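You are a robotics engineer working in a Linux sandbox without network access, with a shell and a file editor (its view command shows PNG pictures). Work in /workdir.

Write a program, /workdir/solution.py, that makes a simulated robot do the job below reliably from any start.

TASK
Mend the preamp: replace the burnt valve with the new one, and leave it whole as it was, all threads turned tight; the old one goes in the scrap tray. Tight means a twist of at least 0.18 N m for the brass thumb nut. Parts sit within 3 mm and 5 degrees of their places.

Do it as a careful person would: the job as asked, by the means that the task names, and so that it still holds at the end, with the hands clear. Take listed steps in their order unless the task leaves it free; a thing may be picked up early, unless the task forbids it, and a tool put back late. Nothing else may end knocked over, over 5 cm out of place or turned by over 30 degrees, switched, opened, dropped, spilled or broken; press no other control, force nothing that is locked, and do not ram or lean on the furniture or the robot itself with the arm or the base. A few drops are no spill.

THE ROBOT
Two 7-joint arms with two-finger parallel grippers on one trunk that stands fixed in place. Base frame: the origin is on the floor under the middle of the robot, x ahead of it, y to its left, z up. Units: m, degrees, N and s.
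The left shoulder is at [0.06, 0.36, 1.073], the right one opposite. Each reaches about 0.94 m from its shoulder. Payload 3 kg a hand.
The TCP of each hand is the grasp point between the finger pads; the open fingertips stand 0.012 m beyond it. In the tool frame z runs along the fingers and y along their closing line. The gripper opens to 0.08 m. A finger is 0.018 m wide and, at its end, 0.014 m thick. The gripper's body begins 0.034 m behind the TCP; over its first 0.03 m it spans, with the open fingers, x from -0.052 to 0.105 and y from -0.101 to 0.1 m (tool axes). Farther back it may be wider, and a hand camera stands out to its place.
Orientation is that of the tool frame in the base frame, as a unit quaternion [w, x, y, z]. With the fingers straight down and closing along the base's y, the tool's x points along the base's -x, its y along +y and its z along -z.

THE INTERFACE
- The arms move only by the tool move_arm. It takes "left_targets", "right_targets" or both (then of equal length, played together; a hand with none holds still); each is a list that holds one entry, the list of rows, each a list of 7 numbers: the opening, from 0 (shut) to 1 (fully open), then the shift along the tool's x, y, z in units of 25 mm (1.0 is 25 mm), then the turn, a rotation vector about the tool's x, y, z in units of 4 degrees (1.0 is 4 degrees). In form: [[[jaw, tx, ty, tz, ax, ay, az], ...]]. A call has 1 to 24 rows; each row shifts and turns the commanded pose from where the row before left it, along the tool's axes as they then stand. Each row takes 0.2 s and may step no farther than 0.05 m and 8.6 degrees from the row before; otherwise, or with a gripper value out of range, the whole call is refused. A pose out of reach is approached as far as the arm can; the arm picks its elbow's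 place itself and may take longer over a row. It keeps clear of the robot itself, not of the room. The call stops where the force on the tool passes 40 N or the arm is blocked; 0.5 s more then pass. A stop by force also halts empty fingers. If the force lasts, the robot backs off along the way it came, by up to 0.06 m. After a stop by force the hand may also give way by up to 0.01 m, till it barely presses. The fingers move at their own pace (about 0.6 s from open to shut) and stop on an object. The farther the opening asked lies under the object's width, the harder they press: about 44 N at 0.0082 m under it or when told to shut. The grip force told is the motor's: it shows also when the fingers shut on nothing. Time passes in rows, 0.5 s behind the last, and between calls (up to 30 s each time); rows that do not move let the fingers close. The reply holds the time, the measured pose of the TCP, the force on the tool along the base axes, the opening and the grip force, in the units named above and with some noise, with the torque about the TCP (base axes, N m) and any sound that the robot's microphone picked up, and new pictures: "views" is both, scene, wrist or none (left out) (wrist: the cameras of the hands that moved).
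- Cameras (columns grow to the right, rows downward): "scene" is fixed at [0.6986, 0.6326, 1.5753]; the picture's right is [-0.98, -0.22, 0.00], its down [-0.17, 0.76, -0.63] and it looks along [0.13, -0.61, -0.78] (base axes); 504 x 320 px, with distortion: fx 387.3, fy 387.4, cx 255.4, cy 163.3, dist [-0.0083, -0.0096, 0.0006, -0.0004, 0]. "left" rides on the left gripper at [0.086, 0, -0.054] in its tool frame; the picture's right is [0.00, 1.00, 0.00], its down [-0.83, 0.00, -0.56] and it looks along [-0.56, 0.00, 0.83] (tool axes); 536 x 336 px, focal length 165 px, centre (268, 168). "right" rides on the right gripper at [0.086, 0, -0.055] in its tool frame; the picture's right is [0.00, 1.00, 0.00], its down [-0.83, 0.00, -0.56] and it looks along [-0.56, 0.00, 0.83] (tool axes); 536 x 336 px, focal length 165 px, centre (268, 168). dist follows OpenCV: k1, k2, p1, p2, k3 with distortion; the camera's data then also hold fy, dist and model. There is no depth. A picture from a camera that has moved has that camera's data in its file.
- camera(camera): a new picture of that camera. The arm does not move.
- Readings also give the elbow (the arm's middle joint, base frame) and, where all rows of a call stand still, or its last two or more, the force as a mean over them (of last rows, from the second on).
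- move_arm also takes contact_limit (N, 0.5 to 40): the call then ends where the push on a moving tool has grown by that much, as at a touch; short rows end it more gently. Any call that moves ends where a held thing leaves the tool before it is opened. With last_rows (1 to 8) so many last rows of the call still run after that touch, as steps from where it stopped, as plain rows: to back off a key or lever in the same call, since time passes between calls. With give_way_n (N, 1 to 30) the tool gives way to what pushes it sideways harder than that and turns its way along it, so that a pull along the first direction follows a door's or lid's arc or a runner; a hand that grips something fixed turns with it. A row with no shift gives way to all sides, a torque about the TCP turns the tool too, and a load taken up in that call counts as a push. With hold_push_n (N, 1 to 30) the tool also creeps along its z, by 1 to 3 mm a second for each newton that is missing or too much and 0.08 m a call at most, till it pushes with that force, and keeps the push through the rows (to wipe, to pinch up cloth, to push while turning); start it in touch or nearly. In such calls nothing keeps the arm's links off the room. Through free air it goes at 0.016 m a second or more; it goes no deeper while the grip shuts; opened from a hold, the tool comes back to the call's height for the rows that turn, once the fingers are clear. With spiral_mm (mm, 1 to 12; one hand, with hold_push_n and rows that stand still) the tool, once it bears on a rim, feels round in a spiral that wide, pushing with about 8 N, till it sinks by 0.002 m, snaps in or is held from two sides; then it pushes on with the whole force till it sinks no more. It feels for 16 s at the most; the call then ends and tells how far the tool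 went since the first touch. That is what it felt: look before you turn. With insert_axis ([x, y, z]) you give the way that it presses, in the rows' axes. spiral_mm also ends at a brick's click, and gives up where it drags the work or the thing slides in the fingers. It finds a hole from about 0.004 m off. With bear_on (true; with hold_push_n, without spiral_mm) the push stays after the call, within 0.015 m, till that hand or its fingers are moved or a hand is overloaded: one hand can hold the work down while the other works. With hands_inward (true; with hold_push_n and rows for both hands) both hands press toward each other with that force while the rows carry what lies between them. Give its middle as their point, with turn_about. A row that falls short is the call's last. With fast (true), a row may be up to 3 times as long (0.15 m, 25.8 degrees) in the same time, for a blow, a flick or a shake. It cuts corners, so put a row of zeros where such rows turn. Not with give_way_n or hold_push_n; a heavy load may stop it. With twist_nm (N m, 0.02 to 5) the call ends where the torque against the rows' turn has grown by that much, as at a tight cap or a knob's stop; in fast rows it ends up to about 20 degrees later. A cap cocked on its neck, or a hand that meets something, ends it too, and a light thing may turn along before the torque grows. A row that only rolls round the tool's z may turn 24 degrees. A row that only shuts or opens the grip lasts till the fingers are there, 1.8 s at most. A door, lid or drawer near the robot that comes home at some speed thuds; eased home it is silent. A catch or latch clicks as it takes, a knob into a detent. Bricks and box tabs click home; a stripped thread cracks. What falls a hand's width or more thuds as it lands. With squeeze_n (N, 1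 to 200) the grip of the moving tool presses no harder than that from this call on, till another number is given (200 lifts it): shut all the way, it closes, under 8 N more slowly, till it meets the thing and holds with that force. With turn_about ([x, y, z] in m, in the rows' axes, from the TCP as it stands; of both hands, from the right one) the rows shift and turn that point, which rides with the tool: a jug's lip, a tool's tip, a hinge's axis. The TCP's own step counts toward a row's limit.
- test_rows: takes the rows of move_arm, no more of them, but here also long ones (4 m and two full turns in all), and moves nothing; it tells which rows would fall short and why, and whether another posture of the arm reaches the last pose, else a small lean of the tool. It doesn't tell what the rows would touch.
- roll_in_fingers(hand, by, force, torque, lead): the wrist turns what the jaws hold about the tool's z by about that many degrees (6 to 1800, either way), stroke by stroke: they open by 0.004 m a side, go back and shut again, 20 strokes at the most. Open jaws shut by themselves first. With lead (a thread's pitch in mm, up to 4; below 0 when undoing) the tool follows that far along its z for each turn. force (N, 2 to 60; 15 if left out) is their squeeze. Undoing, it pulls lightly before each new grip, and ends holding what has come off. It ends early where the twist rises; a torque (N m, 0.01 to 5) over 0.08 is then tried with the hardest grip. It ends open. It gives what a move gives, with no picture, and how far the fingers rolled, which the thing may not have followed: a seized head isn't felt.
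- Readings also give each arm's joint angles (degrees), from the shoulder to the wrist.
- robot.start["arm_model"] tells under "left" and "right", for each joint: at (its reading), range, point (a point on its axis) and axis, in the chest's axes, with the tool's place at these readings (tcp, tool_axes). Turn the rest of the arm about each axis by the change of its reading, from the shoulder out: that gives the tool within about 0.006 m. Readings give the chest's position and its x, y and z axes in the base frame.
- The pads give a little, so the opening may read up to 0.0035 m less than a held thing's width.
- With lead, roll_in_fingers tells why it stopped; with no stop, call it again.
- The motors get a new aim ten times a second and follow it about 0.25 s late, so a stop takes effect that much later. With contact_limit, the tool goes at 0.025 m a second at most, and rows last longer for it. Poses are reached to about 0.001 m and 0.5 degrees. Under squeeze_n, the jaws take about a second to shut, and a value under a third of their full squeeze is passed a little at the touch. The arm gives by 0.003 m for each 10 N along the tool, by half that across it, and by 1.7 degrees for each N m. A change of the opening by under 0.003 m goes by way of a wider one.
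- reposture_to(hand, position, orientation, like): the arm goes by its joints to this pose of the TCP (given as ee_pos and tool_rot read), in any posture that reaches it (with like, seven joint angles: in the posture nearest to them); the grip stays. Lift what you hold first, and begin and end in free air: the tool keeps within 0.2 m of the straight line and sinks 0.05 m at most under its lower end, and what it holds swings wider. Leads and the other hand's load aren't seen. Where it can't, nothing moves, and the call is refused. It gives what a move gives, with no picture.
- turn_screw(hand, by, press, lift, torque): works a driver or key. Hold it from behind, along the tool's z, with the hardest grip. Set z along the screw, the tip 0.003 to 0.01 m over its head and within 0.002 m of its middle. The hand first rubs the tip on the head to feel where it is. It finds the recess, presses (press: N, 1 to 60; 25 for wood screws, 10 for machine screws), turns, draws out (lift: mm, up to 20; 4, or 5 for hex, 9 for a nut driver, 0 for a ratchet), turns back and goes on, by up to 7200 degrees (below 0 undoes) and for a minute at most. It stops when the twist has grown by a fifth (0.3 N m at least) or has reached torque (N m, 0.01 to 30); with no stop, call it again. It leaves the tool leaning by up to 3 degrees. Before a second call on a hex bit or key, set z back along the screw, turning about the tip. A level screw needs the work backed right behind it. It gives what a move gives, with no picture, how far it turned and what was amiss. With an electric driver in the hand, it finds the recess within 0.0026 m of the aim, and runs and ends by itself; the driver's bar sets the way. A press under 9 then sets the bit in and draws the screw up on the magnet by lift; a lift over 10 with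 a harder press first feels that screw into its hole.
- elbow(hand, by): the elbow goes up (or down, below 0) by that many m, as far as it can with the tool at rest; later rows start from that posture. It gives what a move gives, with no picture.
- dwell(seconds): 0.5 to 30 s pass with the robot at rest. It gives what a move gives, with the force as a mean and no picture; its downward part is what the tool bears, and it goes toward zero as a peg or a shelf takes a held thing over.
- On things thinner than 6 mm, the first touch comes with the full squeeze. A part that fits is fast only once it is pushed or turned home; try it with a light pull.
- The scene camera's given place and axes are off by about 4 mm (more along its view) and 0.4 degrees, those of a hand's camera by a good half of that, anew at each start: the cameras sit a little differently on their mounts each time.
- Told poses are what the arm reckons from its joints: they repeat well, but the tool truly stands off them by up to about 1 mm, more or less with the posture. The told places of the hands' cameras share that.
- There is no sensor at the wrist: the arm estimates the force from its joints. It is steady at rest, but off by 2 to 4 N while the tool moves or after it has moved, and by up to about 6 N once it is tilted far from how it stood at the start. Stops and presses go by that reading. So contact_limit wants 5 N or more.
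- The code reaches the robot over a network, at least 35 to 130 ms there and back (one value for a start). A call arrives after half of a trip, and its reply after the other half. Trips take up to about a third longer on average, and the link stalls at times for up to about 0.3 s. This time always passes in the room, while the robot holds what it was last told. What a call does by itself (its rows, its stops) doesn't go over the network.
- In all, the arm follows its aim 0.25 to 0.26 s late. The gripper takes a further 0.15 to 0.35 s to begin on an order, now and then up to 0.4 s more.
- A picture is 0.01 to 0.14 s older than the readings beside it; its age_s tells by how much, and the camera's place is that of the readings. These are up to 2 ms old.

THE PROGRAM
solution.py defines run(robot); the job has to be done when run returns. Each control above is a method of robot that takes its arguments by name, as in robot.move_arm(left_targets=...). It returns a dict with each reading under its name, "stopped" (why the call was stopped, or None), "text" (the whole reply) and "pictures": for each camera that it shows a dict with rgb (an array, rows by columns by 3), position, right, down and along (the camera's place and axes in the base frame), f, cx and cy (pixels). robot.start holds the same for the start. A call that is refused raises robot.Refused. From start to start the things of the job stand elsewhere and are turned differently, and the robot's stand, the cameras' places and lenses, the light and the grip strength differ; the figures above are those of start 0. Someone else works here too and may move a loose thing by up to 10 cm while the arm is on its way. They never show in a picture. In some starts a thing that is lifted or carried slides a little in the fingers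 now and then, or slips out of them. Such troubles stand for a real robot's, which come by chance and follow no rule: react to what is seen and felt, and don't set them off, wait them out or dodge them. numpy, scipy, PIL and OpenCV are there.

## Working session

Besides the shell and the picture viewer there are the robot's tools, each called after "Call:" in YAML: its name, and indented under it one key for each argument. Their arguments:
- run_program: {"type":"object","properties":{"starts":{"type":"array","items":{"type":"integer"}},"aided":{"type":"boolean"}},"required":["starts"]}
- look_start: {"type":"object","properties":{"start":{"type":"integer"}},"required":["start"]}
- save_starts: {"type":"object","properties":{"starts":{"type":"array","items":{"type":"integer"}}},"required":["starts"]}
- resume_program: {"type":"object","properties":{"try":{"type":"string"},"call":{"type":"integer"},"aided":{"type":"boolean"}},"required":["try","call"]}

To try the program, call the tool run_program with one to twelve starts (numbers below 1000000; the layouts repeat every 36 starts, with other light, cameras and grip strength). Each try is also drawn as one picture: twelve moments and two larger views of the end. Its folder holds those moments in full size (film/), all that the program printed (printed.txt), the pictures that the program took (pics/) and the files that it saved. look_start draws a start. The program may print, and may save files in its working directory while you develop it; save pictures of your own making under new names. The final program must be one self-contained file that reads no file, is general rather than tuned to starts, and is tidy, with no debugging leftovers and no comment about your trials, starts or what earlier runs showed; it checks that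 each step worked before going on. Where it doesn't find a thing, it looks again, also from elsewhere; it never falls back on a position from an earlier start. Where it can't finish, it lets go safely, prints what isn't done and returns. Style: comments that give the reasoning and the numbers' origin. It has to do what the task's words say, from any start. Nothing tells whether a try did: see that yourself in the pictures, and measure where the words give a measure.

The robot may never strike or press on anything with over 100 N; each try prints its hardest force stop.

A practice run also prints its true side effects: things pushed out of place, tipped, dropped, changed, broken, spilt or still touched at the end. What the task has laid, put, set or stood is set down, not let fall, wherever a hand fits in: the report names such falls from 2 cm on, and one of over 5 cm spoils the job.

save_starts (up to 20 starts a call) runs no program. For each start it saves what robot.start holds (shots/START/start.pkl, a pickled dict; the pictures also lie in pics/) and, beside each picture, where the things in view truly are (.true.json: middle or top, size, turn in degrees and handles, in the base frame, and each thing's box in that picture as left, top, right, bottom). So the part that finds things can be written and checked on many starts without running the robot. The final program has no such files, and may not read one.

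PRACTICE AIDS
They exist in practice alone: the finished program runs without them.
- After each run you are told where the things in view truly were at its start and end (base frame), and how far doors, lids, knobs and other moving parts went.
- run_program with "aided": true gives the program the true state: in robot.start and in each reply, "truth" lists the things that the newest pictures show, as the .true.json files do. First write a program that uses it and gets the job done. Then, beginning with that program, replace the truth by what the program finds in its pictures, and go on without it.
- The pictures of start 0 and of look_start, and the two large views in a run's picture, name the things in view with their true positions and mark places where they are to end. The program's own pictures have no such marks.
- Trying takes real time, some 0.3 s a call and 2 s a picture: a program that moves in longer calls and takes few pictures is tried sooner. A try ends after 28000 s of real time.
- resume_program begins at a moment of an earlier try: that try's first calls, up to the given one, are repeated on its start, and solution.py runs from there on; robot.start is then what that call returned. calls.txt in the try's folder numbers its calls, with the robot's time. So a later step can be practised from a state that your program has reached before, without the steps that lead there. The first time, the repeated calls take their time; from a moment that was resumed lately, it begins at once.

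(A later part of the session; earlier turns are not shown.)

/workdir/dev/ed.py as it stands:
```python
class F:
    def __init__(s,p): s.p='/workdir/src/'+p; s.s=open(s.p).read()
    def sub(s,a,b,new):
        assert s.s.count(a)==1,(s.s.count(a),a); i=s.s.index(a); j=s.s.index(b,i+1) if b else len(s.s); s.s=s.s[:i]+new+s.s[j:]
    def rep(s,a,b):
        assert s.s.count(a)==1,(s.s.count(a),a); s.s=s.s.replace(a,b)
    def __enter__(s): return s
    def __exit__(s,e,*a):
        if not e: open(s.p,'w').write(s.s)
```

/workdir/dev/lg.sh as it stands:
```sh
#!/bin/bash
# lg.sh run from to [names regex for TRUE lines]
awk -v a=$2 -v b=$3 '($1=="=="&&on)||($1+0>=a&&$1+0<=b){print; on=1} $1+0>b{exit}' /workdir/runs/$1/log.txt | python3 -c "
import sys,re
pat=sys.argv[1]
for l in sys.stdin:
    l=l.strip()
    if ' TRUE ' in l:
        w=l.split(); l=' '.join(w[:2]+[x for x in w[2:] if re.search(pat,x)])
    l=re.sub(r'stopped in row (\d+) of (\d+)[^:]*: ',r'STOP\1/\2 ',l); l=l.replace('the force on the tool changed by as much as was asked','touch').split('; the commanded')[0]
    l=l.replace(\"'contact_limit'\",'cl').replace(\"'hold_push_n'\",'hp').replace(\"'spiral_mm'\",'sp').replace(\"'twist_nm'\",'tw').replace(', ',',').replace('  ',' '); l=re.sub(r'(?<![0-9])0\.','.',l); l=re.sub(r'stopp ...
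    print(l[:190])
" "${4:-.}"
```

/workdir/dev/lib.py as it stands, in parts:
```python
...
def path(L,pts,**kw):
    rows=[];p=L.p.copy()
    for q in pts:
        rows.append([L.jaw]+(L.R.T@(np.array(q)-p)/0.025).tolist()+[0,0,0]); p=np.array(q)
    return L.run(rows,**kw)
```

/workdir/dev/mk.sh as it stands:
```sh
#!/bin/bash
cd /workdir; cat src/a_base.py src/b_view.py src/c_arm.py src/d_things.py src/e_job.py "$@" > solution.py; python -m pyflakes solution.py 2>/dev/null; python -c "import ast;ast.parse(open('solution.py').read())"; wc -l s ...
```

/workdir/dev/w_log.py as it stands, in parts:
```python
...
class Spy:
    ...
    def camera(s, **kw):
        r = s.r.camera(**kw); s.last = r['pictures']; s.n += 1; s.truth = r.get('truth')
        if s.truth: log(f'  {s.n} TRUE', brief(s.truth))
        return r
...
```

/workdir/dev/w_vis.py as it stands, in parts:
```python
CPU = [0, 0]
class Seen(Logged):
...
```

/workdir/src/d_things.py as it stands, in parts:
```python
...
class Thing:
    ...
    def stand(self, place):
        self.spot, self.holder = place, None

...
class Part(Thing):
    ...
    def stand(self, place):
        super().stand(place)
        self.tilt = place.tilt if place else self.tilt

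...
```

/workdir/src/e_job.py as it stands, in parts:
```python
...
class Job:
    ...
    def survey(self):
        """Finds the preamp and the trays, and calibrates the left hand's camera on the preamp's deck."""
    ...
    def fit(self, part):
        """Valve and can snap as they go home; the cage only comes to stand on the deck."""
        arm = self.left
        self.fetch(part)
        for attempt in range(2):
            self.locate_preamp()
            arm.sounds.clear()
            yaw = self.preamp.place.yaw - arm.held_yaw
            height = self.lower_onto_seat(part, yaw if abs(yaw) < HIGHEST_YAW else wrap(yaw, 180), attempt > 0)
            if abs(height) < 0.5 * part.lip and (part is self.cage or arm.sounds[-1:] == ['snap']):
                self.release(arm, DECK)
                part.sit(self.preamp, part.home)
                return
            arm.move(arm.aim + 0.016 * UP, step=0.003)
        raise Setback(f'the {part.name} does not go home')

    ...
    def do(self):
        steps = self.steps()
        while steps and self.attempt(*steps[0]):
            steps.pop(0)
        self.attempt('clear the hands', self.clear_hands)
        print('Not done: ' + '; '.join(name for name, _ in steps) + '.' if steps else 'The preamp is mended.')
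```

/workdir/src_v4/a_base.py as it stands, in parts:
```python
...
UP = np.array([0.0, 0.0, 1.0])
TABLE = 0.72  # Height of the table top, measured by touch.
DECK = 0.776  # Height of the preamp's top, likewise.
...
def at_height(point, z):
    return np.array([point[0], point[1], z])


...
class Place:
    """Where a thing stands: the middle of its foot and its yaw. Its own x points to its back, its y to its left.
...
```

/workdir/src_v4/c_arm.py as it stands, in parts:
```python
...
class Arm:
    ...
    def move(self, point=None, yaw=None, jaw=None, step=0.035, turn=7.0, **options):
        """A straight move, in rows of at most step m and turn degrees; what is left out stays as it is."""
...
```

```bash
cd /workdir && dev/lg.sh 039_start39 195 226 'newva' | cut -c1-170; cat dev/x6.py dev/x7.py | head -60; grep -n "DROP\|Setb" runs/029_start86/printed.txt runs/03[01]_start86/printed.txt; dev/lg.sh 029_start86 88 97 nut | cut -c1-200
```

```text
195 TRUE newvalve[.659,.559,.766]y9.0t0
196 t722 l n5 [.6546 .4464 .7692] y-25.4 g.0208/38 F[-2.6,-.5,-1.2] Tz-.07  d[-.4 .5 .2]
197 t723 l n3 [.6545 .4455 .8196] y-25.5 g.0208/38 F[-1.9,-2.3,-1.6] Tz.11  d[-.5 -.4 -.4]
198 t724 l n4 [.6499 .3702 .8198] y-22.4 g.0208/38 F[-1.6,-2.0,-1.1] Tz-.1  d[-.9 -.4 -.2]
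199 t725 l n2 [.6503 .3704 .7894] y-22.4 g.0208/38 F[-.9,-2.0,-1.6] Tz-.06  d[-.5 -.2 .4]
200 t726 l n1 [.6496 .3513 .7891] y-21.9 g.0208/38 F[-2.6,-2.3,-1.2] Tz-.12  d[-.1 -.5 .1]
201 t727 l n1 [.6491 .3512 .7778] y-21.9 g.0208/38 F[-2.4,-1.9,.5] Tz.09  d[-.6 -.6 -.2]
202 t729 l n6 [.6413 .2203 .7771] y-16.3 g.0208/38 F[-.7,-2.5,-1.2] Tz-.02  d[-1.  .2 -.9]
203 t730 l n1 [.6413 .2198 .7737] y-16.4 g.0208/38 F[-2.4,-2.8,-.5] Tz-.05  d[-1. -.3 -.3]
204 t731 l n1 [.6398 .2006 .7739] y-15.5 g.0208/38 F[-1.5,-2.2,-1.3] Tz-.12  d[-1.4 -.7 -.1]
205 t732 l n2 [.6402 .2007 .8188] y-15.4 g.0208/38 F[-1.0,-2.5,.0] Tz-.19  d[-1. -.6 -1.2]
206 t732 l n1 [.6393 .1829 .8191] y-14.9 g.0208/38 F[-2.0,-.7,-.2] Tz-.12  d[-.9 .4 -.9]
207 t733 l n1 [.6389 .1819 .8318] y-15.1 g.0208/39 F[-1.6,-2.7,-.9] Tz-.16  d[-1.3 -.6 -.2]
208 t735 l n6 [.6315 .0501 .8314] y-9.5 g.0208/38 F[-1.9,-2.2,-.1] Tz-.08  d[-1.2 -.7 -.6]
209 t736 l n3 [.6315 .0503 .7734] y-9.5 g.0208/38 F[-2.2,-.9,.0] Tz-.12  d[-1.2 -.5 -.6]
210 t738 l n3 [ .6284 -.0052 .7731] y-7.5 g.0208/38 F[-2.3,-.4,1.4] Tz-.05  d[-1.2 .5 -.9]
211 t738 l n1 [ .6278 -.0056 .7796] y-6.8 g.0208/38 F[-1.5,-3.0,1.3] Tz-.15  d[-1.8 .1 -1.4]
212 t740 l n1 [ .6267 -.0243 .7797] y-6.3 g.0208/38 F[.2,-2.6,-1.1] Tz-.09  d[-1.8 .2 -1.3]
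213 t740 l n2 [ .6274 -.0253 .8114] y-6.3 g.0208/38 F[-1.1,-3.2,-1.3] Tz-.22  d[-1.1 -.8 -.6]
214 t742 l n4 [ .621 -.1191 .8105] y-2.4 g.0208/38 F[-1.1,-1.0,1.0] Tz.03  d[-2.2 -.5 -1.5]
215 t743 l n2 [ .6215 -.119  .7803] y-2.4 g.0208/38 F[-1.7,-2.3,.8] Tz.03  d[-1.7 -.4 -.7]
216 t744 l n1 [ .6209 -.1371 .7796] y-1.9 g.0208/38 F[-1.4,-2.5,.9] Tz-.08  d[-1.2 .3 -1.4]
217 t745 l n1 [ .6208 -.138  .7685] y-1.9 g.0208/38 F[-.4,-2.8,.6] Tz-.2  d[-1.3 -.6 -.5]
218 t746 l n2 [ .618 -.1749 .7681] y-.5 g.0208/38 F[-2.5,-2.8,.5] Tz-.16  d[-2.  .1 -.9]
219 t746 l n1 [ .6177 -.1745 .7771] y.0 g.0208/38 F[-2.6,-.6,-.5] Tz-.08  d[-2.3 .5 -1.9]
220 TRUE newvalve[.615,-.175,.774]y39.0t0
221 t747 l n1 [ .6186 -.1754 .7612] y.0 g.0208/38 F[-3.1,-2.4,-2.9] Tz-.06  d[-1.4 -.4 -.8]
222 t748 l n1 [ .6184 -.1751 .7684] y.0 g.0208/38 F[-2.1,-1.3,-1.7] Tz-.17  d[-1.6 -.1 -.6]
223 t751 l n16 {cl: 5} [ .6186 -.1752 .7493] y.0 g.0208/38 F[-1.7,-3.3,-.5] Tz-.01 STOP13 touch
224 t753 l n1 [ .6186 -.1752 .7492] y.0 g.0467/0 F[-1.6,-2.3,-1.1] Tz-.01  d[-1.4 -.2 -.1]
225 TRUE newvalve[.615,-.176,.745]y39.0t0
226 TRUE newvalve[.615,-.176,.745]y39.0t0


def run(robot):
    job = Seen(robot); a = job.left; job.survey()
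    def ny():
        job.spy.camera(camera='scene'); t = min([t for t in job.spy.truth if 'nut' in t['name']], key=lambda t: apart(t['centre'], a.position)); return t['yaw']
    def st():
        r = robot.dwell(seconds=0.6); a.read(r); return r
    def hy(): return bearing(a.axes[:, 1]) - 90
    def probe(mid, sign):
        a.move(yaw=mid + sign * 26); f0 = np.array(st()['left_force']); o = []
        for al in np.arange(28, 46, 1.5):
            a.move(yaw=mid + sign * al); r = st(); d = np.array(r['left_force']) - f0
            o.append(f'{al}:{np.linalg.norm(d[:2]):.1f}/{wrap(hy() - a.yaw):.1f}')
            if np.linalg.norm(d[:2]) > 7: break
        a.move(yaw=mid + sign * 20); print('probe', sign, *o)
    nut = job.nuts[1]
    low, high = job.grip_nut(nut); a.move(jaw=.036); mid = low + 30
    probe(mid, -1)
    for y in (100, 105, 109, 111, 113, 115, 117):
        a.move(yaw=y); r = st(); print(y, round(hy(), 1), r['left_joint angles'], r['left_elbow'], np.round((a.position - a.aim) * 1000, 1))
    a.move(yaw=100)
    nut = job.nuts[0]
    low, high = job.grip_nut(nut); a.move(jaw=.036); mid = low + 30
    probe(mid, -1); probe(mid, 1)
    a.move(yaw=mid - 20); a.move(jaw=0); a.move(yaw=high); print('loosened', ny())
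    for sq in (6, 10, 14, 18, 24, 30, 200):
        o = []
        for k in range(2):
            a.move(jaw=.031); a.move(yaw=high); a.move(jaw=0, squeeze_n=sq); r = st(); a.move(yaw=low, turn=3); a.move(jaw=.031); o.append(ny())
        print('squeeze', sq, r['left_gripper_force'], o)
    a.move(jaw=.036); a.move(a.aim + .1 * UP)


def run(robot):
    # upside-down nut: does it take the thread?
    job = Seen(robot); a = job.left; job.right.lean = 15
    a.move(jaw=.05); a.move(jaw=.05); a.move(a.aim + .05 * UP)
    job.survey()
    l, r = job.nuts; l.stand(Place((.621, .276, TABLE))); r.stand(Place((.778, .01, DECK))); l.engaged = r.engaged = 0
    job.attempt('right', lambda: job.screw_on(r)); job.spy.camera(camera='scene')
    job.attempt('pick', lambda: job.pick(a, l))
    for nut in (l, r):
        low, high = job.window(nut)
        for dz in (.03, .045):
            job.travel(a, job.preamp.place.to_base(nut.home) + (dz + nut.grip) * UP, high); v = a.look(); job.keep(a, job.preamp, v)
            job.find(job.preamp, v, a.aim, .1, job.preamp.outline.sure)
    job.park(a); job.rest(a)
runs/029_start86/printed.txt:1:Setback in "take off the right nut": the brass thumb nut slipped out of the fingers.
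runs/029_start86/printed.txt:2:DROP brass thumb nut n 95 hand [0.796  0.0492 0.8792] thumbnut[0.621,0.276,0.728]y24.0t0 thumbnut[0.778,0.01,0.784]y-34.0t180
runs/029_start86/printed.txt:3:Setback in "take off the right nut": the left hand met something on its way.
runs/029_start86/printed.txt:4:Setback in "take off the right nut": there is no room for the left hand.
runs/029_start86/printed.txt:5:Setback in "take off the right nut": there is no room for the left hand.
runs/029_start86/printed.txt:6:Setback in "take off the right nut": there is no room for the left hand.
runs/030_start86/printed.txt:1:Setback in "right": there is no room for the left hand.
runs/030_start86/printed.txt:2:Setback in "right": there is no room for the left hand.
runs/030_start86/printed.txt:3:Setback in "right": there is no room for the left hand.
runs/030_start86/printed.txt:4:Setback in "right": there is no room for the left hand.
runs/030_start86/printed.txt:5:Setback in "right": there is no room for the left hand.
runs/030_start86/printed.txt:18:    raise Setback(f'the fingers missed the {part.name}')
runs/030_start86/printed.txt:19:<run_path>.Setback: the fingers missed the brass thumb nut
runs/031_start86/printed.txt:1:Setback in "right": the brass thumb nut slipped out of the fingers.
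runs/031_start86/printed.txt:2:DROP brass thumb nut n 29 hand [0.7769 0.0069 0.8148] thumbnut[0.621,0.276,0.728]y24.0t0 thumbnut[0.774,0.013,0.784]y-30.0t180
runs/031_start86/printed.txt:3:Setback in "right": a nut does not take its thread.
runs/031_start86/printed.txt:4:Setback in "right": the brass thumb nut slipped out of the fingers.
runs/031_start86/printed.txt:5:DROP brass thumb nut n 145 hand [0.7855 0.0793 0.8791] thumbnut[0.621,0.276,0.728]y24.0t0 thumbnut[0.832,0.078,0.787]y-117.0t49
runs/031_start86/printed.txt:8:Setback in "right": the brass thumb nut was not found.
runs/031_start86/printed.txt:9:DROP brass thumb nut n 265 hand [ 0.6096 -0.2259  0.9104] thumbnut[0.621,0.276,0.728]y24.0t0 thumbnut[0.832,0.078,0.786]y-117.0t50
runs/031_start86/printed.txt:10:Setback in "right": the brass thumb nut was not found.
88 t389 l n1 [.7958 .0491 .8032] y110.0 g.0249/43 F[-5.0,3.7,2.4] Tz.32
89 t398 l n21 [.796 .0485 .8033] y110.1 g.0249/43 F[-.1,.3,2.8] Tz.32
90 t399 l n10 {cl: 6} [.796 .0485 .8033] y110.0 g.0249/43 F[.7,.2,.1] Tz.27 STOP5 touch
91 t400 l n1 [.796 .0485 .8033] y110.0 g.0249/42 F[.9,.3,.1] Tz.26
92 t408 l n21 [.796 .0485 .8034] y110.0 g.0246/43 F[2.2,.6,.3] Tz.41
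93 t411 l n10 {cl: 6} [.7962 .0488 .8137] y109.8 g.0246/43 F[1.0,.6,-.2] Tz.11
94 t412 l n2 [.796 .0492 .8792] y109.8 g.0/30 F[-.2,1.0,.6] Tz.38
95 TRUE thumbnut[.621,.276,.728]y24.0t0 thumbnut[.778,.01,.784]y-34.0t180
== recover
96 t412 l n16 [.796 .0489 .8797] y109.8 g.0/30 F[.0,1.9,.0] Tz.17 STOP1 the held thing left the tool
== recover
97 t414 l n1 [.796 .0489 .8797] y109.8 g.0099/0 F[-.1,2.0,.0] Tz.16
== recover
== recover
== clear the hands 97 413.7
== recover
```

```bash
cd /workdir && cat > dev/x10.py <<'E'


def run(robot):
    job = Seen(robot); a = job.left
    a.move(jaw=.05); a.move(jaw=.05); hand = a.position.copy(); a.move(a.aim + .05 * UP)
    job.survey()
    l, r = job.nuts; l.stand(Place((.621, .276, TABLE))); l.engaged = r.engaged = 0
    r.stand(Place(at_height(hand, DECK), 0, None))
    steps = job.steps()[2:]; job.steps = lambda: steps
    job.do(); job.spy.camera(camera='scene'); print('t', job.spy.t, 'calls', job.spy.n, 'cpu', np.round(CPU))
E
dev/mk.sh dev/w_log.py dev/w_vis.py dev/x10.py
```

```text
1226 solution.py
```

Call:
resume_program:
  try: "029_start86"
  call: 95
  aided: true

```text
start 86: the program ran to its end; ended at 1455 s after 569 calls; force stops 0; side effects: none; picture: runs/040_start86/film.png
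truly, at the start (base frame, m): preamp middle [0.81, 0.103, 0.777], turned -70.0 degrees; valve cage middle [0.771, 0.11, 0.811], turned -70.0 degrees; new valve middle [0.799, 0.343, 0.75], turned -73.0 degrees; valve shield can middle [0.771, 0.11, 0.807], turned -70.0 degrees; brass thumb nut middle [0.749, 0.172, 0.787], turned -70.0 degrees; brass thumb nut middle [0.794, 0.048, 0.787], turned -70.0 degrees; scrap tray top [0.8, -0.132, 0.724], turned -82.0 degrees; preamp level knob middle [0.761, -0.003, 0.747], turned to 83.0 degrees (shut 0.0, open 300.0); preamp bass knob middle [0.746, 0.04, 0.747], turned to 65.0 degrees (shut 0.0, open 300.0); scrap tray middle [0.8, -0.132, 0.734], turned -82.0 degrees; preamp gain knob middle [0.73, 0.082, 0.747], turned to 47.0 degrees (shut 0.0, open 300.0); spare valve tray middle [0.799, 0.343, 0.729], turned -73.0 degrees
truly, at the end (base frame, m): preamp middle [0.81, 0.103, 0.777], turned -71.0 degrees; valve cage middle [0.773, 0.11, 0.811], turned -71.0 degrees; valve shield can middle [0.772, 0.111, 0.807], turned -71.0 degrees; brass thumb nut middle [0.75, 0.173, 0.787], turned -66.0 degrees; brass thumb nut middle [0.794, 0.048, 0.787], turned 120.0 degrees; burnt valve middle [0.801, -0.13, 0.749], turned -91.0 degrees; scrap tray top [0.8, -0.132, 0.724], turned -82.0 degrees; spare valve tray middle [0.799, 0.343, 0.729], turned -73.0 degrees; preamp gain knob middle [0.73, 0.083, 0.747], turned to 47.0 degrees (shut 0.0, open 300.0)
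truly, parts that move: preamp level knob turns from 0 (shut) to 300 (open) degrees: 83 at the start, 83 to 83 on the way, 83 at the end; preamp bass knob turns from 0 (shut) to 300 (open) degrees: 65 at the start, 65 to 65 on the way, 65 at the end; preamp gain knob turns from 0 (shut) to 300 (open) degrees: 47 at the start, 47 to 47 on the way, 47 at the end
MOVED brass thumb nut [0.7959 0.0485 0.776 ] -> [0.7799 0.0094 0.776 ] n21 wanted=True true [0.778 0.01  0.72 ]
Setback in "fit the new valve": the new valve slipped out of the fingers.
DROP new valve n 153 hand [0.8    0.3365 0.7874] newvalve[0.799,0.343,0.75]y-69.0t1
Setback in "fit the new valve": the new valve does not go home.
The preamp is mended.
t 1454.5 calls 569 cpu [ 8. 42.]
```

```bash
cd /workdir && python dev/sum.py 040 sf; grep -n "^==" runs/040_start86/log.txt; dev/lg.sh 040_start86 156 205 'newva|preamp' | cut -c1-170
```

```text
040_start86
   pre:.93(-0.3,-0.9) tra:.64(-0.9,-0.2) tra:.9(2.,-5.4) pre:.9(-1.,-0.8) nut:.93(1.9,-0.6) nut:.83(2.1,0.8) pre:.97(0.3,0.5) pre:.94(0.,0.6) pre:.94(0.1,-0.7) val:.0(-0.9,1.6) tra:.92(1.,2.6) tra:.95(0.4,2.6) tra:.78(0.3,-0.3) tra:.79(0.5,-0.4) pre:.94(0.3,-0.6) pre:.96(0.1,-0.7) val:.71(2.5,-0.1) val:.74(1.8,0.) pre:.94(-0.,-0.6) can:.95(0.5,-0.5) pre:.97(0.1,-0.9) cag:.89(0.8,0.3) pre:.76(0.6,0.6) pre:.97(0.3,0.2) nut:.98(1.3,0.5) stu:.0(-0.1,-0.6) pre:.97(-0.,-0.5) pre:.96(0.2,-0.1) nut:.0(1.4,0.8) nut:.91(1.1,-1.2) nut:.96(1.,-1.2) stu:.84(-0.5,-1.) pre:.96(-0.1,0.8)
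   185 push13 SPIRAL z0.8252->0.8153 dxy0.0,0.0 snap |   195 push13 SPIRAL z0.8247->0.8152 dxy-0.1,0.0 snap |   238 push13 z0.8118->0.8071 dxy-0.1,0.2 snap |   267 push8 z0.8067->0.8067 dxy0.1,0.0 snap |   289 push6 z0.8203->0.8203 dxy0.2,-0.1  |   323 push5 z0.8026->0.8026 dxy0.0,0.0  |   435 push5 SPIRAL z0.8065->0.8021 dxy-3.7,5.6  |
23:== take off the right nut 18 443.0
53:== take off the cage 45 497.4
74:== take off the shield can 64 521.9
103:== pull the burnt valve 91 554.1
128:== put the burnt valve in the scrap tray 114 583.5
159:== fit the new valve 141 626.2
173:== recover
220:== recover
267:== fit the shield can 239 744.8
299:== fit the cage 268 781.6
324:== screw on the left nut 290 810.1
405:== screw on the right nut 366 1019.5
611:== clear the hands 565 1447.0
612:== recover
156 t645 l n1 [.7996 .3431 .8244] y-12.6 g.0468/0 F[1.1,-.2,.4] Tz.22  d[.3 .4 .4]
157 TRUE preamp[.812,.103,.777]y-70.0t0 newvalve[.799,.343,.75]y-69.0t0
157 SEE spare valve tray (array([.7995,.3426,.72 ]),17.2,0,.79) err[ .5 -.4] dy.2 cpu.0
158 t647 l n1 [.7995 .3433 .8241] y-12.6 g.0468/0 F[1.4,-.4,.5] Tz.2  d[. .7 .1]
159 t648 l n1 [.7995 .3432 .8052] y-12.6 g.0468/0 F[1.1,.4,-1.1] Tz.3  d[. .6 .2]
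160 t650 l n11 {cl: 8} [.7996 .3431 .7541] y-12.6 g.0468/0 F[.8,.1,.2] Tz.33  d[.1 .5 .1]
161 t651 l n1 {cl: 8} [.7994 .3426 .7543] y-12.5 g.0468/0 F[1.0,.1,-.1] Tz.3  d[-.1 -.  .3]
162 t653 l n1 [.7995 .3421 .7542] y-12.5 g.0204/43 F[1.4,-.1,.1] Tz.22  d[ . -.5 .2]
163 t655 l n7 {cl: 30} [.7992 .3425 .7744] y-12.5 g.0204/43 F[1.1,1.4,.3] Tz.19  d[-.3 -.1 .4]
164 t656 l n1 [.7991 .3425 .7814] y-12.5 g.0204/43 F[.1,1.0,.0] Tz.14  d[-.4 -.1 .4]
165 t656 l n1 [.7989 .3365 .7809] y-12.0 g.0204/42 F[-.1,1.6,.2] Tz.26  d[ .1 -.2 -.1]
166 t657 l n1 [.7991 .3362 .8057] y-12.1 g.0204/43 F[-.3,-.5,-1.2] Tz.3  d[ .3 -.5 -.3]
167 t659 l n4 [.7907 .2594 .8058] y-1.1 g.0207/43 F[.6,.1,.4] Tz.19  d[ .3 .4 -.2]
168 t660 l n2 [.7907 .2588 .8321] y-1.1 g.0204/42 F[-.2,-.1,-.2] Tz.37  d[ .3 -.2 -.9]
169 t661 l n1 [.788 .2418 .8322] y1.8 g.0204/43 F[1.0,2.0,-.6] Tz.28  d[-.5 .7 -.8]
170 t663 l n1 [.7889 .2406 .8519] y1.6 g.0204/43 F[1.3,1.4,-1.2] Tz.29  d[ .4 -.5 -.1]
171 t663 l n1 [.788 .2347 .852 ] y2.6 g.0204/43 F[.3,.1,-1.7] Tz.15  d[ .2 -.5 -. ]
172 t664 l n1 [.788 .2347 .8638] y2.6 g.0204/43 F[1.5,.8,-1.5] Tz.21  d[ .2 -.5 -.2]
173 t665 l n2 [.7828 .1879 .8637] y9.1 g.0204/42 F[1.1,1.1,-.9] Tz.28  d[ .2 .5 -.3]
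174 t666 l n2 [.7832 .1874 .8333] y9.1 g.0204/43 F[.1,.8,-.6] Tz.44  d[ .6 -.  .3]
175 t667 l n1 [.7824 .1811 .8329] y10.1 g.0204/42 F[.4,1.2,.3] Tz.21  d[ .4 -.3 -.1]
176 t668 l n1 [.7822 .1808 .8304] y10.1 g.0204/43 F[1.0,1.4,-.1] Tz.33  d[ .2 -.6 .4]
177 t669 l n3 [.7743 .1103 .8297] y20.5 g.0204/43 F[.8,.5,.2] Tz.19  d[ .1 .5 -.3]
178 t671 l n1 [.7741 .1096 .8498] y20.5 g.0204/43 F[.2,1.2,-1.1] Tz.4  d[-.1 -.2 -.2]
179 TRUE preamp[.812,.103,.777]y-70.0t0 newvalve[.774,.109,.838]y-36.0t0
179 SEE preamp (array([.7745,.1099,.776 ]),20.2,0,.94) err[ .3 -.6] dy.2 cpu.0
180 t673 l n1 [.7742 .1095 .83 ] y20.5 g.0204/43 F[.9,1.1,-.8] Tz.45  d[-. -.3 -. ]
181 t675 l n5 [.7747 .1093 .8297] y-10.0 g.0204/42 F[.2,-.3,.2] Tz.26  d[ .2 -.6 -.3]
182 t676 l n1 {cl: 8} [.7745 .1094 .8257] y-9.9 g.0204/43 F[.9,-.1,.0] Tz.35  d[ . -.5 -.3]
183 t676 l n1 {cl: 8} [.7748 .1104 .8264] y-9.9 g.0204/44 F[.0,.4,-1.1] Tz.22  d[.3 .5 .4]
184 t677 l n14 {cl: 5} [.7739 .11  .8252] y-9.9 g.0204/44 F[.1,.2,-.9] Tz.32 STOP3 touch
185 t680 l n2 {hp: 13,sp: 4.5} [.7739 .11  .8153] y-9.9 g.0204/43 F[.9,.9,-1.2] Tz.47 STOP2 it sank and bears again,or is held from two sides
186 t682 l n6 [.7742 .1101 .8327] y-9.9 g.0204/43 F[.5,.4,-.2] Tz.09 pop d[.3 .1 1.4]
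187 t684 l n5 [.7747 .1104 .8327] y19.9 g.0204/42 F[.8,1.2,-.4] Tz.28  d[.2 .5 1.4]
188 t684 l n1 [.7744 .1104 .8512] y19.9 g.0204/43 F[-.2,.7,-.6] Tz.26  d[-.1 .5 1.2]
189 TRUE preamp[.812,.103,.777]y-70.0t0 newvalve[.774,.11,.839]y-37.0t1
189 SEE preamp (array([.7743,.1098,.776 ]),20.2,0,.96) err[ .1 -.7] dy.2 cpu.0
190 t686 l n1 [.7744 .1097 .8324] y19.8 g.0204/43 F[.6,.8,.0] Tz.22  d[-.1 -.2 2.4]
191 t688 l n5 [.7746 .1106 .8318] y-9.5 g.0204/43 F[.1,.3,-.9] Tz.24  d[.3 .8 1.8]
192 t688 l n1 {cl: 8} [.7745 .1102 .827 ] y-10.0 g.0204/43 F[.3,1.0,-.3] Tz.44  d[.2 .4 1. ]
193 t689 l n1 {cl: 8} [.7746 .1102 .8262] y-9.5 g.0204/43 F[.0,1.8,-1.5] Tz.41  d[.3 .4 .2]
194 t690 l n14 {cl: 5} [.774 .1099 .8247] y-9.5 g.0204/42 F[-.6,2.1,-.4] Tz.31 STOP2 touch
195 t694 l n2 {hp: 13,sp: 4.5} [.7739 .1099 .8152] y-9.5 g.0204/43 F[-.1,1.9,.3] Tz.41 STOP2 it sank and bears again,or is held from two sides
196 t696 l n6 [.7745 .1099 .8316] y-9.5 g.0204/43 F[1.7,.5,-.4] Tz.08 pop d[.6 . .4]
== recover
197 t696 l n1 [.7743 .1099 .8299] y-9.5 g.0204/43 F[1.7,.4,-.4] Tz.1  d[ .4 . -.1]
198 t698 l n3 [.7426 .0677 .8302] y-7.7 g.0204/43 F[.9,.9,.7] Tz-.05  d[.3 .9 .2]
199 t698 l n1 [.7423 .0669 .8179] y-7.8 g.0204/43 F[1.9,.1,-.3] Tz.42  d[-.  .1 -.1]
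200 t699 l n2 [.7231 .0404 .8182] y-6.4 g.0204/44 F[1.4,2.0,-.8] Tz.26  d[.5 .5 .2]
201 t700 l n1 [.7229 .0397 .8015] y-6.5 g.0204/43 F[.8,1.0,-.5] Tz.32  d[ .3 -.2 .5]
202 t701 l n1 [.7108 .024 .8008] y-5.5 g.0204/43 F[1.0,1.5,.1] Tz.4  d[ .  .2 -.2]
203 t702 l n1 [.7101 .0235 .7888] y-5.5 g.0204/43 F[1.4,.6,-1.0] Tz.27  d[-.7 -.3 -.2]
204 t702 l n1 [.7072 .0186 .7888] y-5.5 g.0204/43 F[1.4,1.0,-.8] Tz.18  d[ .4 .2 -.2]
205 t703 l n1 [.707 .0183 .7784] y-5.5 g.0204/43 F[1.7,.8,-1.1] Tz.37  d[ .2 -.1 -.6]
```

```bash
cd /workdir && dev/lg.sh 040_start86 418 480 'nut|preamp' | cut -c1-190; cat dev/slides.py | head -30
```

```text
418 t1105 l n1 [.7413 .2486 .8075] y55.5 g.0249/43 F[-.9,.4,-.1] Tz.15  d[-2.3 .  .5]
419 t1106 l n1 [.7445 .2357 .8075] y59.3 g.0249/43 F[.2,.5,.1] Tz.35  d[-2.6 .5 .5]
420 t1106 l n1 [.7446 .2355 .8263] y59.3 g.0249/43 F[.4,.8,-1.1] Tz.36  d[-2.5 .3 .3]
421 t1107 l n1 [.7479 .2219 .8268] y62.8 g.0249/43 F[1.2,-.3,-.7] Tz.24  d[-2.8 .  .8]
422 t1108 l n1 [.7481 .222 .8329] y62.7 g.0249/43 F[1.0,-.2,.3] Tz-.01  d[-2.6 .1 .9]
423 t1109 l n2 [.7587 .1817 .8323] y73.5 g.0249/43 F[.2,1.3,-.7] Tz.2  d[-2.7 -.2 .3]
424 t1111 l n1 [.7586 .1814 .8572] y73.5 g.0249/43 F[.8,.6,-.5] Tz.26  d[-2.8 -.5 .2]
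425 t1112 l n1 [.7625 .1682 .8576] y77.3 g.0249/43 F[1.0,1.1,-.9] Tz.24  d[-2.4 -.3 .6]
426 t1112 l n1 [.762 .1679 .8776] y77.2 g.0249/43 F[.7,1.3,-.1] Tz.23  d[-2.9 -.6 .6]
427 t1114 l n5 [.7933 .0471 .8781] y109.5 g.0249/43 F[1.0,.6,.3] Tz-.03  d[-3.7 -1.3 1.1]
428 t1115 l n2 [.7935 .0479 .8334] y109.4 g.0249/43 F[.8,1.0,-.2] Tz.36  d[-3.5 -.5 .4]
429 TRUE preamp[.812,.103,.777]y-70.0t0 thumbnut[.751,.172,.787]y-67.0t0 thumbnut[.794,.045,.824]y162.0t0
429 SEE stud (array([.7962,.0475,.776 ]),.0,0,.84) err[-.5 -1. ] dy.0 cpu.0
430 t1116 l n1 [.7941 .0475 .8191] y109.4 g.0249/42 F[.2,1.0,.6] Tz.41  d[-2.9 -.9 .1]
431 t1117 l n1 [.793 .0465 .8202] y109.4 g.0249/42 F[.8,1.0,.5] Tz.19  d[-3.2 -1.  1.2]
432 t1117 l n1 {cl: 8} [.7932 .0468 .8154] y109.4 g.0249/43 F[.5,.0,.2] Tz.14  d[-3. -.7 .4]
433 t1119 l n1 {cl: 8} [.7961 .0463 .816 ] y110.5 g.0249/43 F[1.9,1.2,-.2] Tz.31  d[-.1 -1.2 1. ]
434 t1121 l n10 {cl: 5} [.7958 .0461 .8065] y110.4 g.0249/43 F[1.2,1.4,-.8] Tz.25 STOP8 touch
435 t1135 l n2 {hp: 5,sp: 4.5} [.7921 .0517 .8021] y105.4 g.0243/43 F[1.6,-.7,.1] Tz.45 STOP2 it sank and bears again,or is held from two sides
436 t1136 l n5 [.7929 .0518 .8018] y79.0 g.0234/43 F[8.8,-1.0,-1.0] Tz.72  d[ .8 .1 -.3]
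437 t1137 l n10 {cl: 6} [.7929 .0518 .8018] y78.9 g.0234/43 F[10.5,-2.8,-1.0] Tz.59 STOP2 touch
438 t1138 l n1 [.793 .0518 .8018] y78.8 g.0234/44 F[3.9,-.7,.1] Tz.51  d[ .9 .1 -.3]
439 t1140 l n1 [.7925 .0513 .8014] y78.6 g.0363/0 F[.1,-.7,1.6] Tz.46  d[ .4 -.4 -.7]
440 t1142 l n3 [.7921 .0532 .875 ] y78.4 g.0363/0 F[1.1,.4,-1.1] Tz.08  d[ .  1.5 -1. ]
441 t1144 l n9 [.7732 .1105 .8751] y20.0 g.0363/0 F[.6,-.3,.3] Tz.25  d[-.3 1.1 -.9]
442 TRUE preamp[.81,.103,.777]y-71.0t0 thumbnut[.749,.174,.787]y-68.0t0 thumbnut[.793,.049,.793]y145.0t0
442 SEE preamp (array([.7722,.112 ,.776 ]),19.5,0,.96) err[-.1 .8] dy.5 cpu.0
443 t1147 l n13 [.7937 .0509 .8746] y109.7 g.0363/0 F[.4,.5,.7] Tz.27  d[-.5 1.1 -1.4]
444 t1148 l n1 [.7942 .0513 .863 ] y109.6 g.0363/0 F[.4,.5,.3] Tz.31  d[ .  1.5 -1. ]
445 t1151 l n13 {cl: 8} [.7942 .0508 .8022] y109.7 g.0363/0 F[1.7,.9,.3] Tz.17  d[ .  1. -.8]
446 t1152 l n1 {cl: 8} [.7942 .0494 .8029] y109.6 g.0363/0 F[1.2,.5,.1] Tz.19  d[ . -.4 -.1]
447 t1154 l n1 [.7929 .049 .8024] y109.6 g.0246/43 F[-3.4,.9,1.8] Tz.31  d[-1.3 -.8 -.6]
448 t1156 l n8 [.7926 .0491 .8024] y77.4 g.0246/43 F[-3.2,-1.7,.6] Tz.31  d[-1.6 -.7 -.6]
449 t1164 l n21 [.7929 .0496 .8025] y77.5 g.0243/44 F[-7.1,1.6,1.9] Tz.26  d[-1.3 -.2 -.5]
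450 t1173 l n21 [.7931 .0489 .8033] y77.5 g.0234/43 F[-7.2,1.6,1.9] Tz.02  d[-1.1 -.9 .3]
451 t1182 l n21 [.7933 .0494 .803 ] y77.3 g.0234/43 F[-2.3,.6,.9] Tz.38  d[-.9 -.4 . ]
452 t1190 l n21 [.7931 .0486 .8034] y77.0 g.0234/43 F[-2.1,-.3,1.3] Tz.3  d[-1.1 -1.2 .4]
453 t1198 l n21 [.7932 .0486 .8034] y77.1 g.0243/42 F[-7.3,-.3,2.0] Tz.27  d[-1. -1.2 .4]
454 t1207 l n21 [.7934 .0501 .8029] y77.7 g.0249/43 F[-5.1,2.6,.4] Tz.05  d[-.8 .3 -.1]
455 t1216 l n21 [.7935 .0489 .8027] y77.2 g.0249/43 F[-2.8,-.3,.1] Tz.21  d[-.7 -.9 -.3]
456 t1225 l n21 [.7936 .049 .8029] y77.3 g.0249/42 F[-5.5,.4,2.2] Tz.09  d[-.6 -.8 -.1]
457 t1234 l n21 [.7937 .0492 .8027] y77.4 g.0246/43 F[-3.6,3.2,.1] Tz.3  d[-.5 -.6 -.3]
458 t1242 l n21 [.7937 .0491 .8024] y77.3 g.0246/43 F[-.2,.4,-.1] Tz.39  d[-.5 -.7 -.6]
459 t1250 l n21 [.7936 .0496 .8024] y77.5 g.0234/42 F[1.4,.8,-.4] Tz.25  d[-.6 -.2 -.6]
460 t1258 l n21 [.7935 .0494 .8024] y77.3 g.0234/43 F[.9,1.4,-.8] Tz.04  d[-.7 -.4 -.6]
461 t1266 l n21 [.7935 .0494 .8027] y77.5 g.0237/43 F[.8,1.1,.3] Tz.28  d[-.7 -.4 -.3]
462 t1274 l n21 [.7935 .0493 .8026] y77.4 g.0246/42 F[1.1,1.4,-.5] Tz.12  d[-.7 -.5 -.4]
463 t1283 l n21 [.7935 .0492 .8029] y77.3 g.0246/43 F[.1,1.7,.5] Tz.49  d[-.7 -.6 -.1]
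464 t1288 l n14 [.7936 .0499 .8031] y77.5 g.024/43 F[.5,-1.2,1.2] Tz.34  d[-.6 .1 .1]
465 t1290 l n4 [.7933 .0498 .803 ] y110.0 g.0246/43 F[.4,1.0,.1] Tz.18  d[-.9 .  . ]
466 t1292 l n3 [.7934 .0498 .8029] y99.2 g.0246/43 F[-4.3,2.5,1.0] Tz.28  d[-.8 . -.1]
467 t1293 l n3 [.7935 .0497 .8029] y88.4 g.0246/43 F[.9,1.1,.6] Tz.02  d[-.7 -.1 -.1]
468 t1294 l n3 [.7936 .0497 .8029] y77.5 g.0246/43 F[.1,.9,.1] Tz.12  d[-.6 -.1 -.1]
469 t1297 l n4 [.7935 .0495 .8026] y110.0 g.024/43 F[-2.0,-.6,.6] Tz.34  d[-.7 -.3 -.4]
470 t1298 l n3 [.7935 .0496 .8026] y99.1 g.024/43 F[-.7,1.1,-.2] Tz.29  d[-.7 -.2 -.4]
471 t1299 l n3 [.7935 .0496 .8025] y88.4 g.024/42 F[.6,.9,.0] Tz.39  d[-.7 -.2 -.5]
472 t1301 l n3 [.7936 .0496 .8025] y77.7 g.024/44 F[.2,.0,.7] Tz.01  d[-.6 -.2 -.5]
473 t1304 l n4 [.7934 .0493 .8041] y109.8 g.0231/43 F[-5.7,2.5,2.7] Tz.16  d[-.8 -.5 1.1]
474 t1306 l n3 [.7935 .0493 .8041] y99.1 g.0231/43 F[-6.3,3.4,2.4] Tz.24  d[-.7 -.5 1.1]
475 t1307 l n3 [.7936 .0493 .8041] y88.2 g.0231/43 F[-7.3,4.1,1.9] Tz.44  d[-.6 -.5 1.1]
476 t1308 l n3 [.7937 .0493 .804 ] y77.5 g.0231/43 F[-8.1,4.3,1.8] Tz.17  d[-.5 -.5 1. ]
477 t1311 l n4 [.7937 .0491 .8027] y110.0 g.0243/43 F[-.6,.2,.7] Tz.09  d[-.5 -.7 -.3]
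478 t1312 l n3 [.7936 .0491 .8027] y99.2 g.0243/42 F[-.9,-1.2,1.0] Tz.15  d[-.6 -.7 -.3]
479 t1313 l n3 [.7936 .0491 .8026] y88.3 g.0243/43 F[1.5,-2.8,.9] Tz.27  d[-.6 -.7 -.4]
480 t1314 l n3 [.7936 .0491 .8026] y77.7 g.0243/43 F[1.7,-2.5,1.3] Tz.18  d[-.6 -.7 -.4]
import sys,pickle,glob; sys.path.insert(0,'/workdir/dev'); from vt import *
def shots(run):
    out=[]
    with open(f'/workdir/runs/{run}/shots.pkl','rb') as f:
        while True:
            try: out.append(pickle.load(f))
            except EOFError: return out
if __name__=='__main__':
  G={'brass thumb nut':.010,'valve cage':.009,'valve shield can':0,'new valve':.004,'burnt valve':.004}
  for d in sorted(glob.glob(f'/workdir/runs/{sys.argv[1]}_*')):
    r=d.split('/')[-1]; o=[]
    for s in shots(r):
        if s['held']:
            t=[t for t in s['truth'] if t['name']==s['held']]
            if not t: o.append(s['held'][-3:]+'?'); continue
            t=min(t,key=lambda t:np.linalg.norm(t['centre']-s['tcp'])); e=s['axes'].T@(t['centre']-s['tcp']+[0,0,G[s['held']]])*1000
            o.append(f"{s['held'][-3:]}({e[0]:.0f},{e[1]:.0f},{e[2]:.0f})t{t['tilt']}")
    print(r[4:],' '.join(o[:8]))
```

```bash
cd /workdir && cat > /tmp/p.py <<'E'
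import sys; sys.path.insert(0,'/workdir/dev')
from ed import F
with F('e_job.py') as f:
    f.rep('''if abs(height) < 0.5 * part.lip and (part is self.cage or arm.sounds[-1:] == ['snap']):''','''if abs(height) < 0.5 * part.lip if part is self.cage else arm.sounds[-1:] == ['snap']:''')
E
python /tmp/p.py && dev/mk.sh dev/w_log.py dev/w_vis.py
```

```text
1216 solution.py
```

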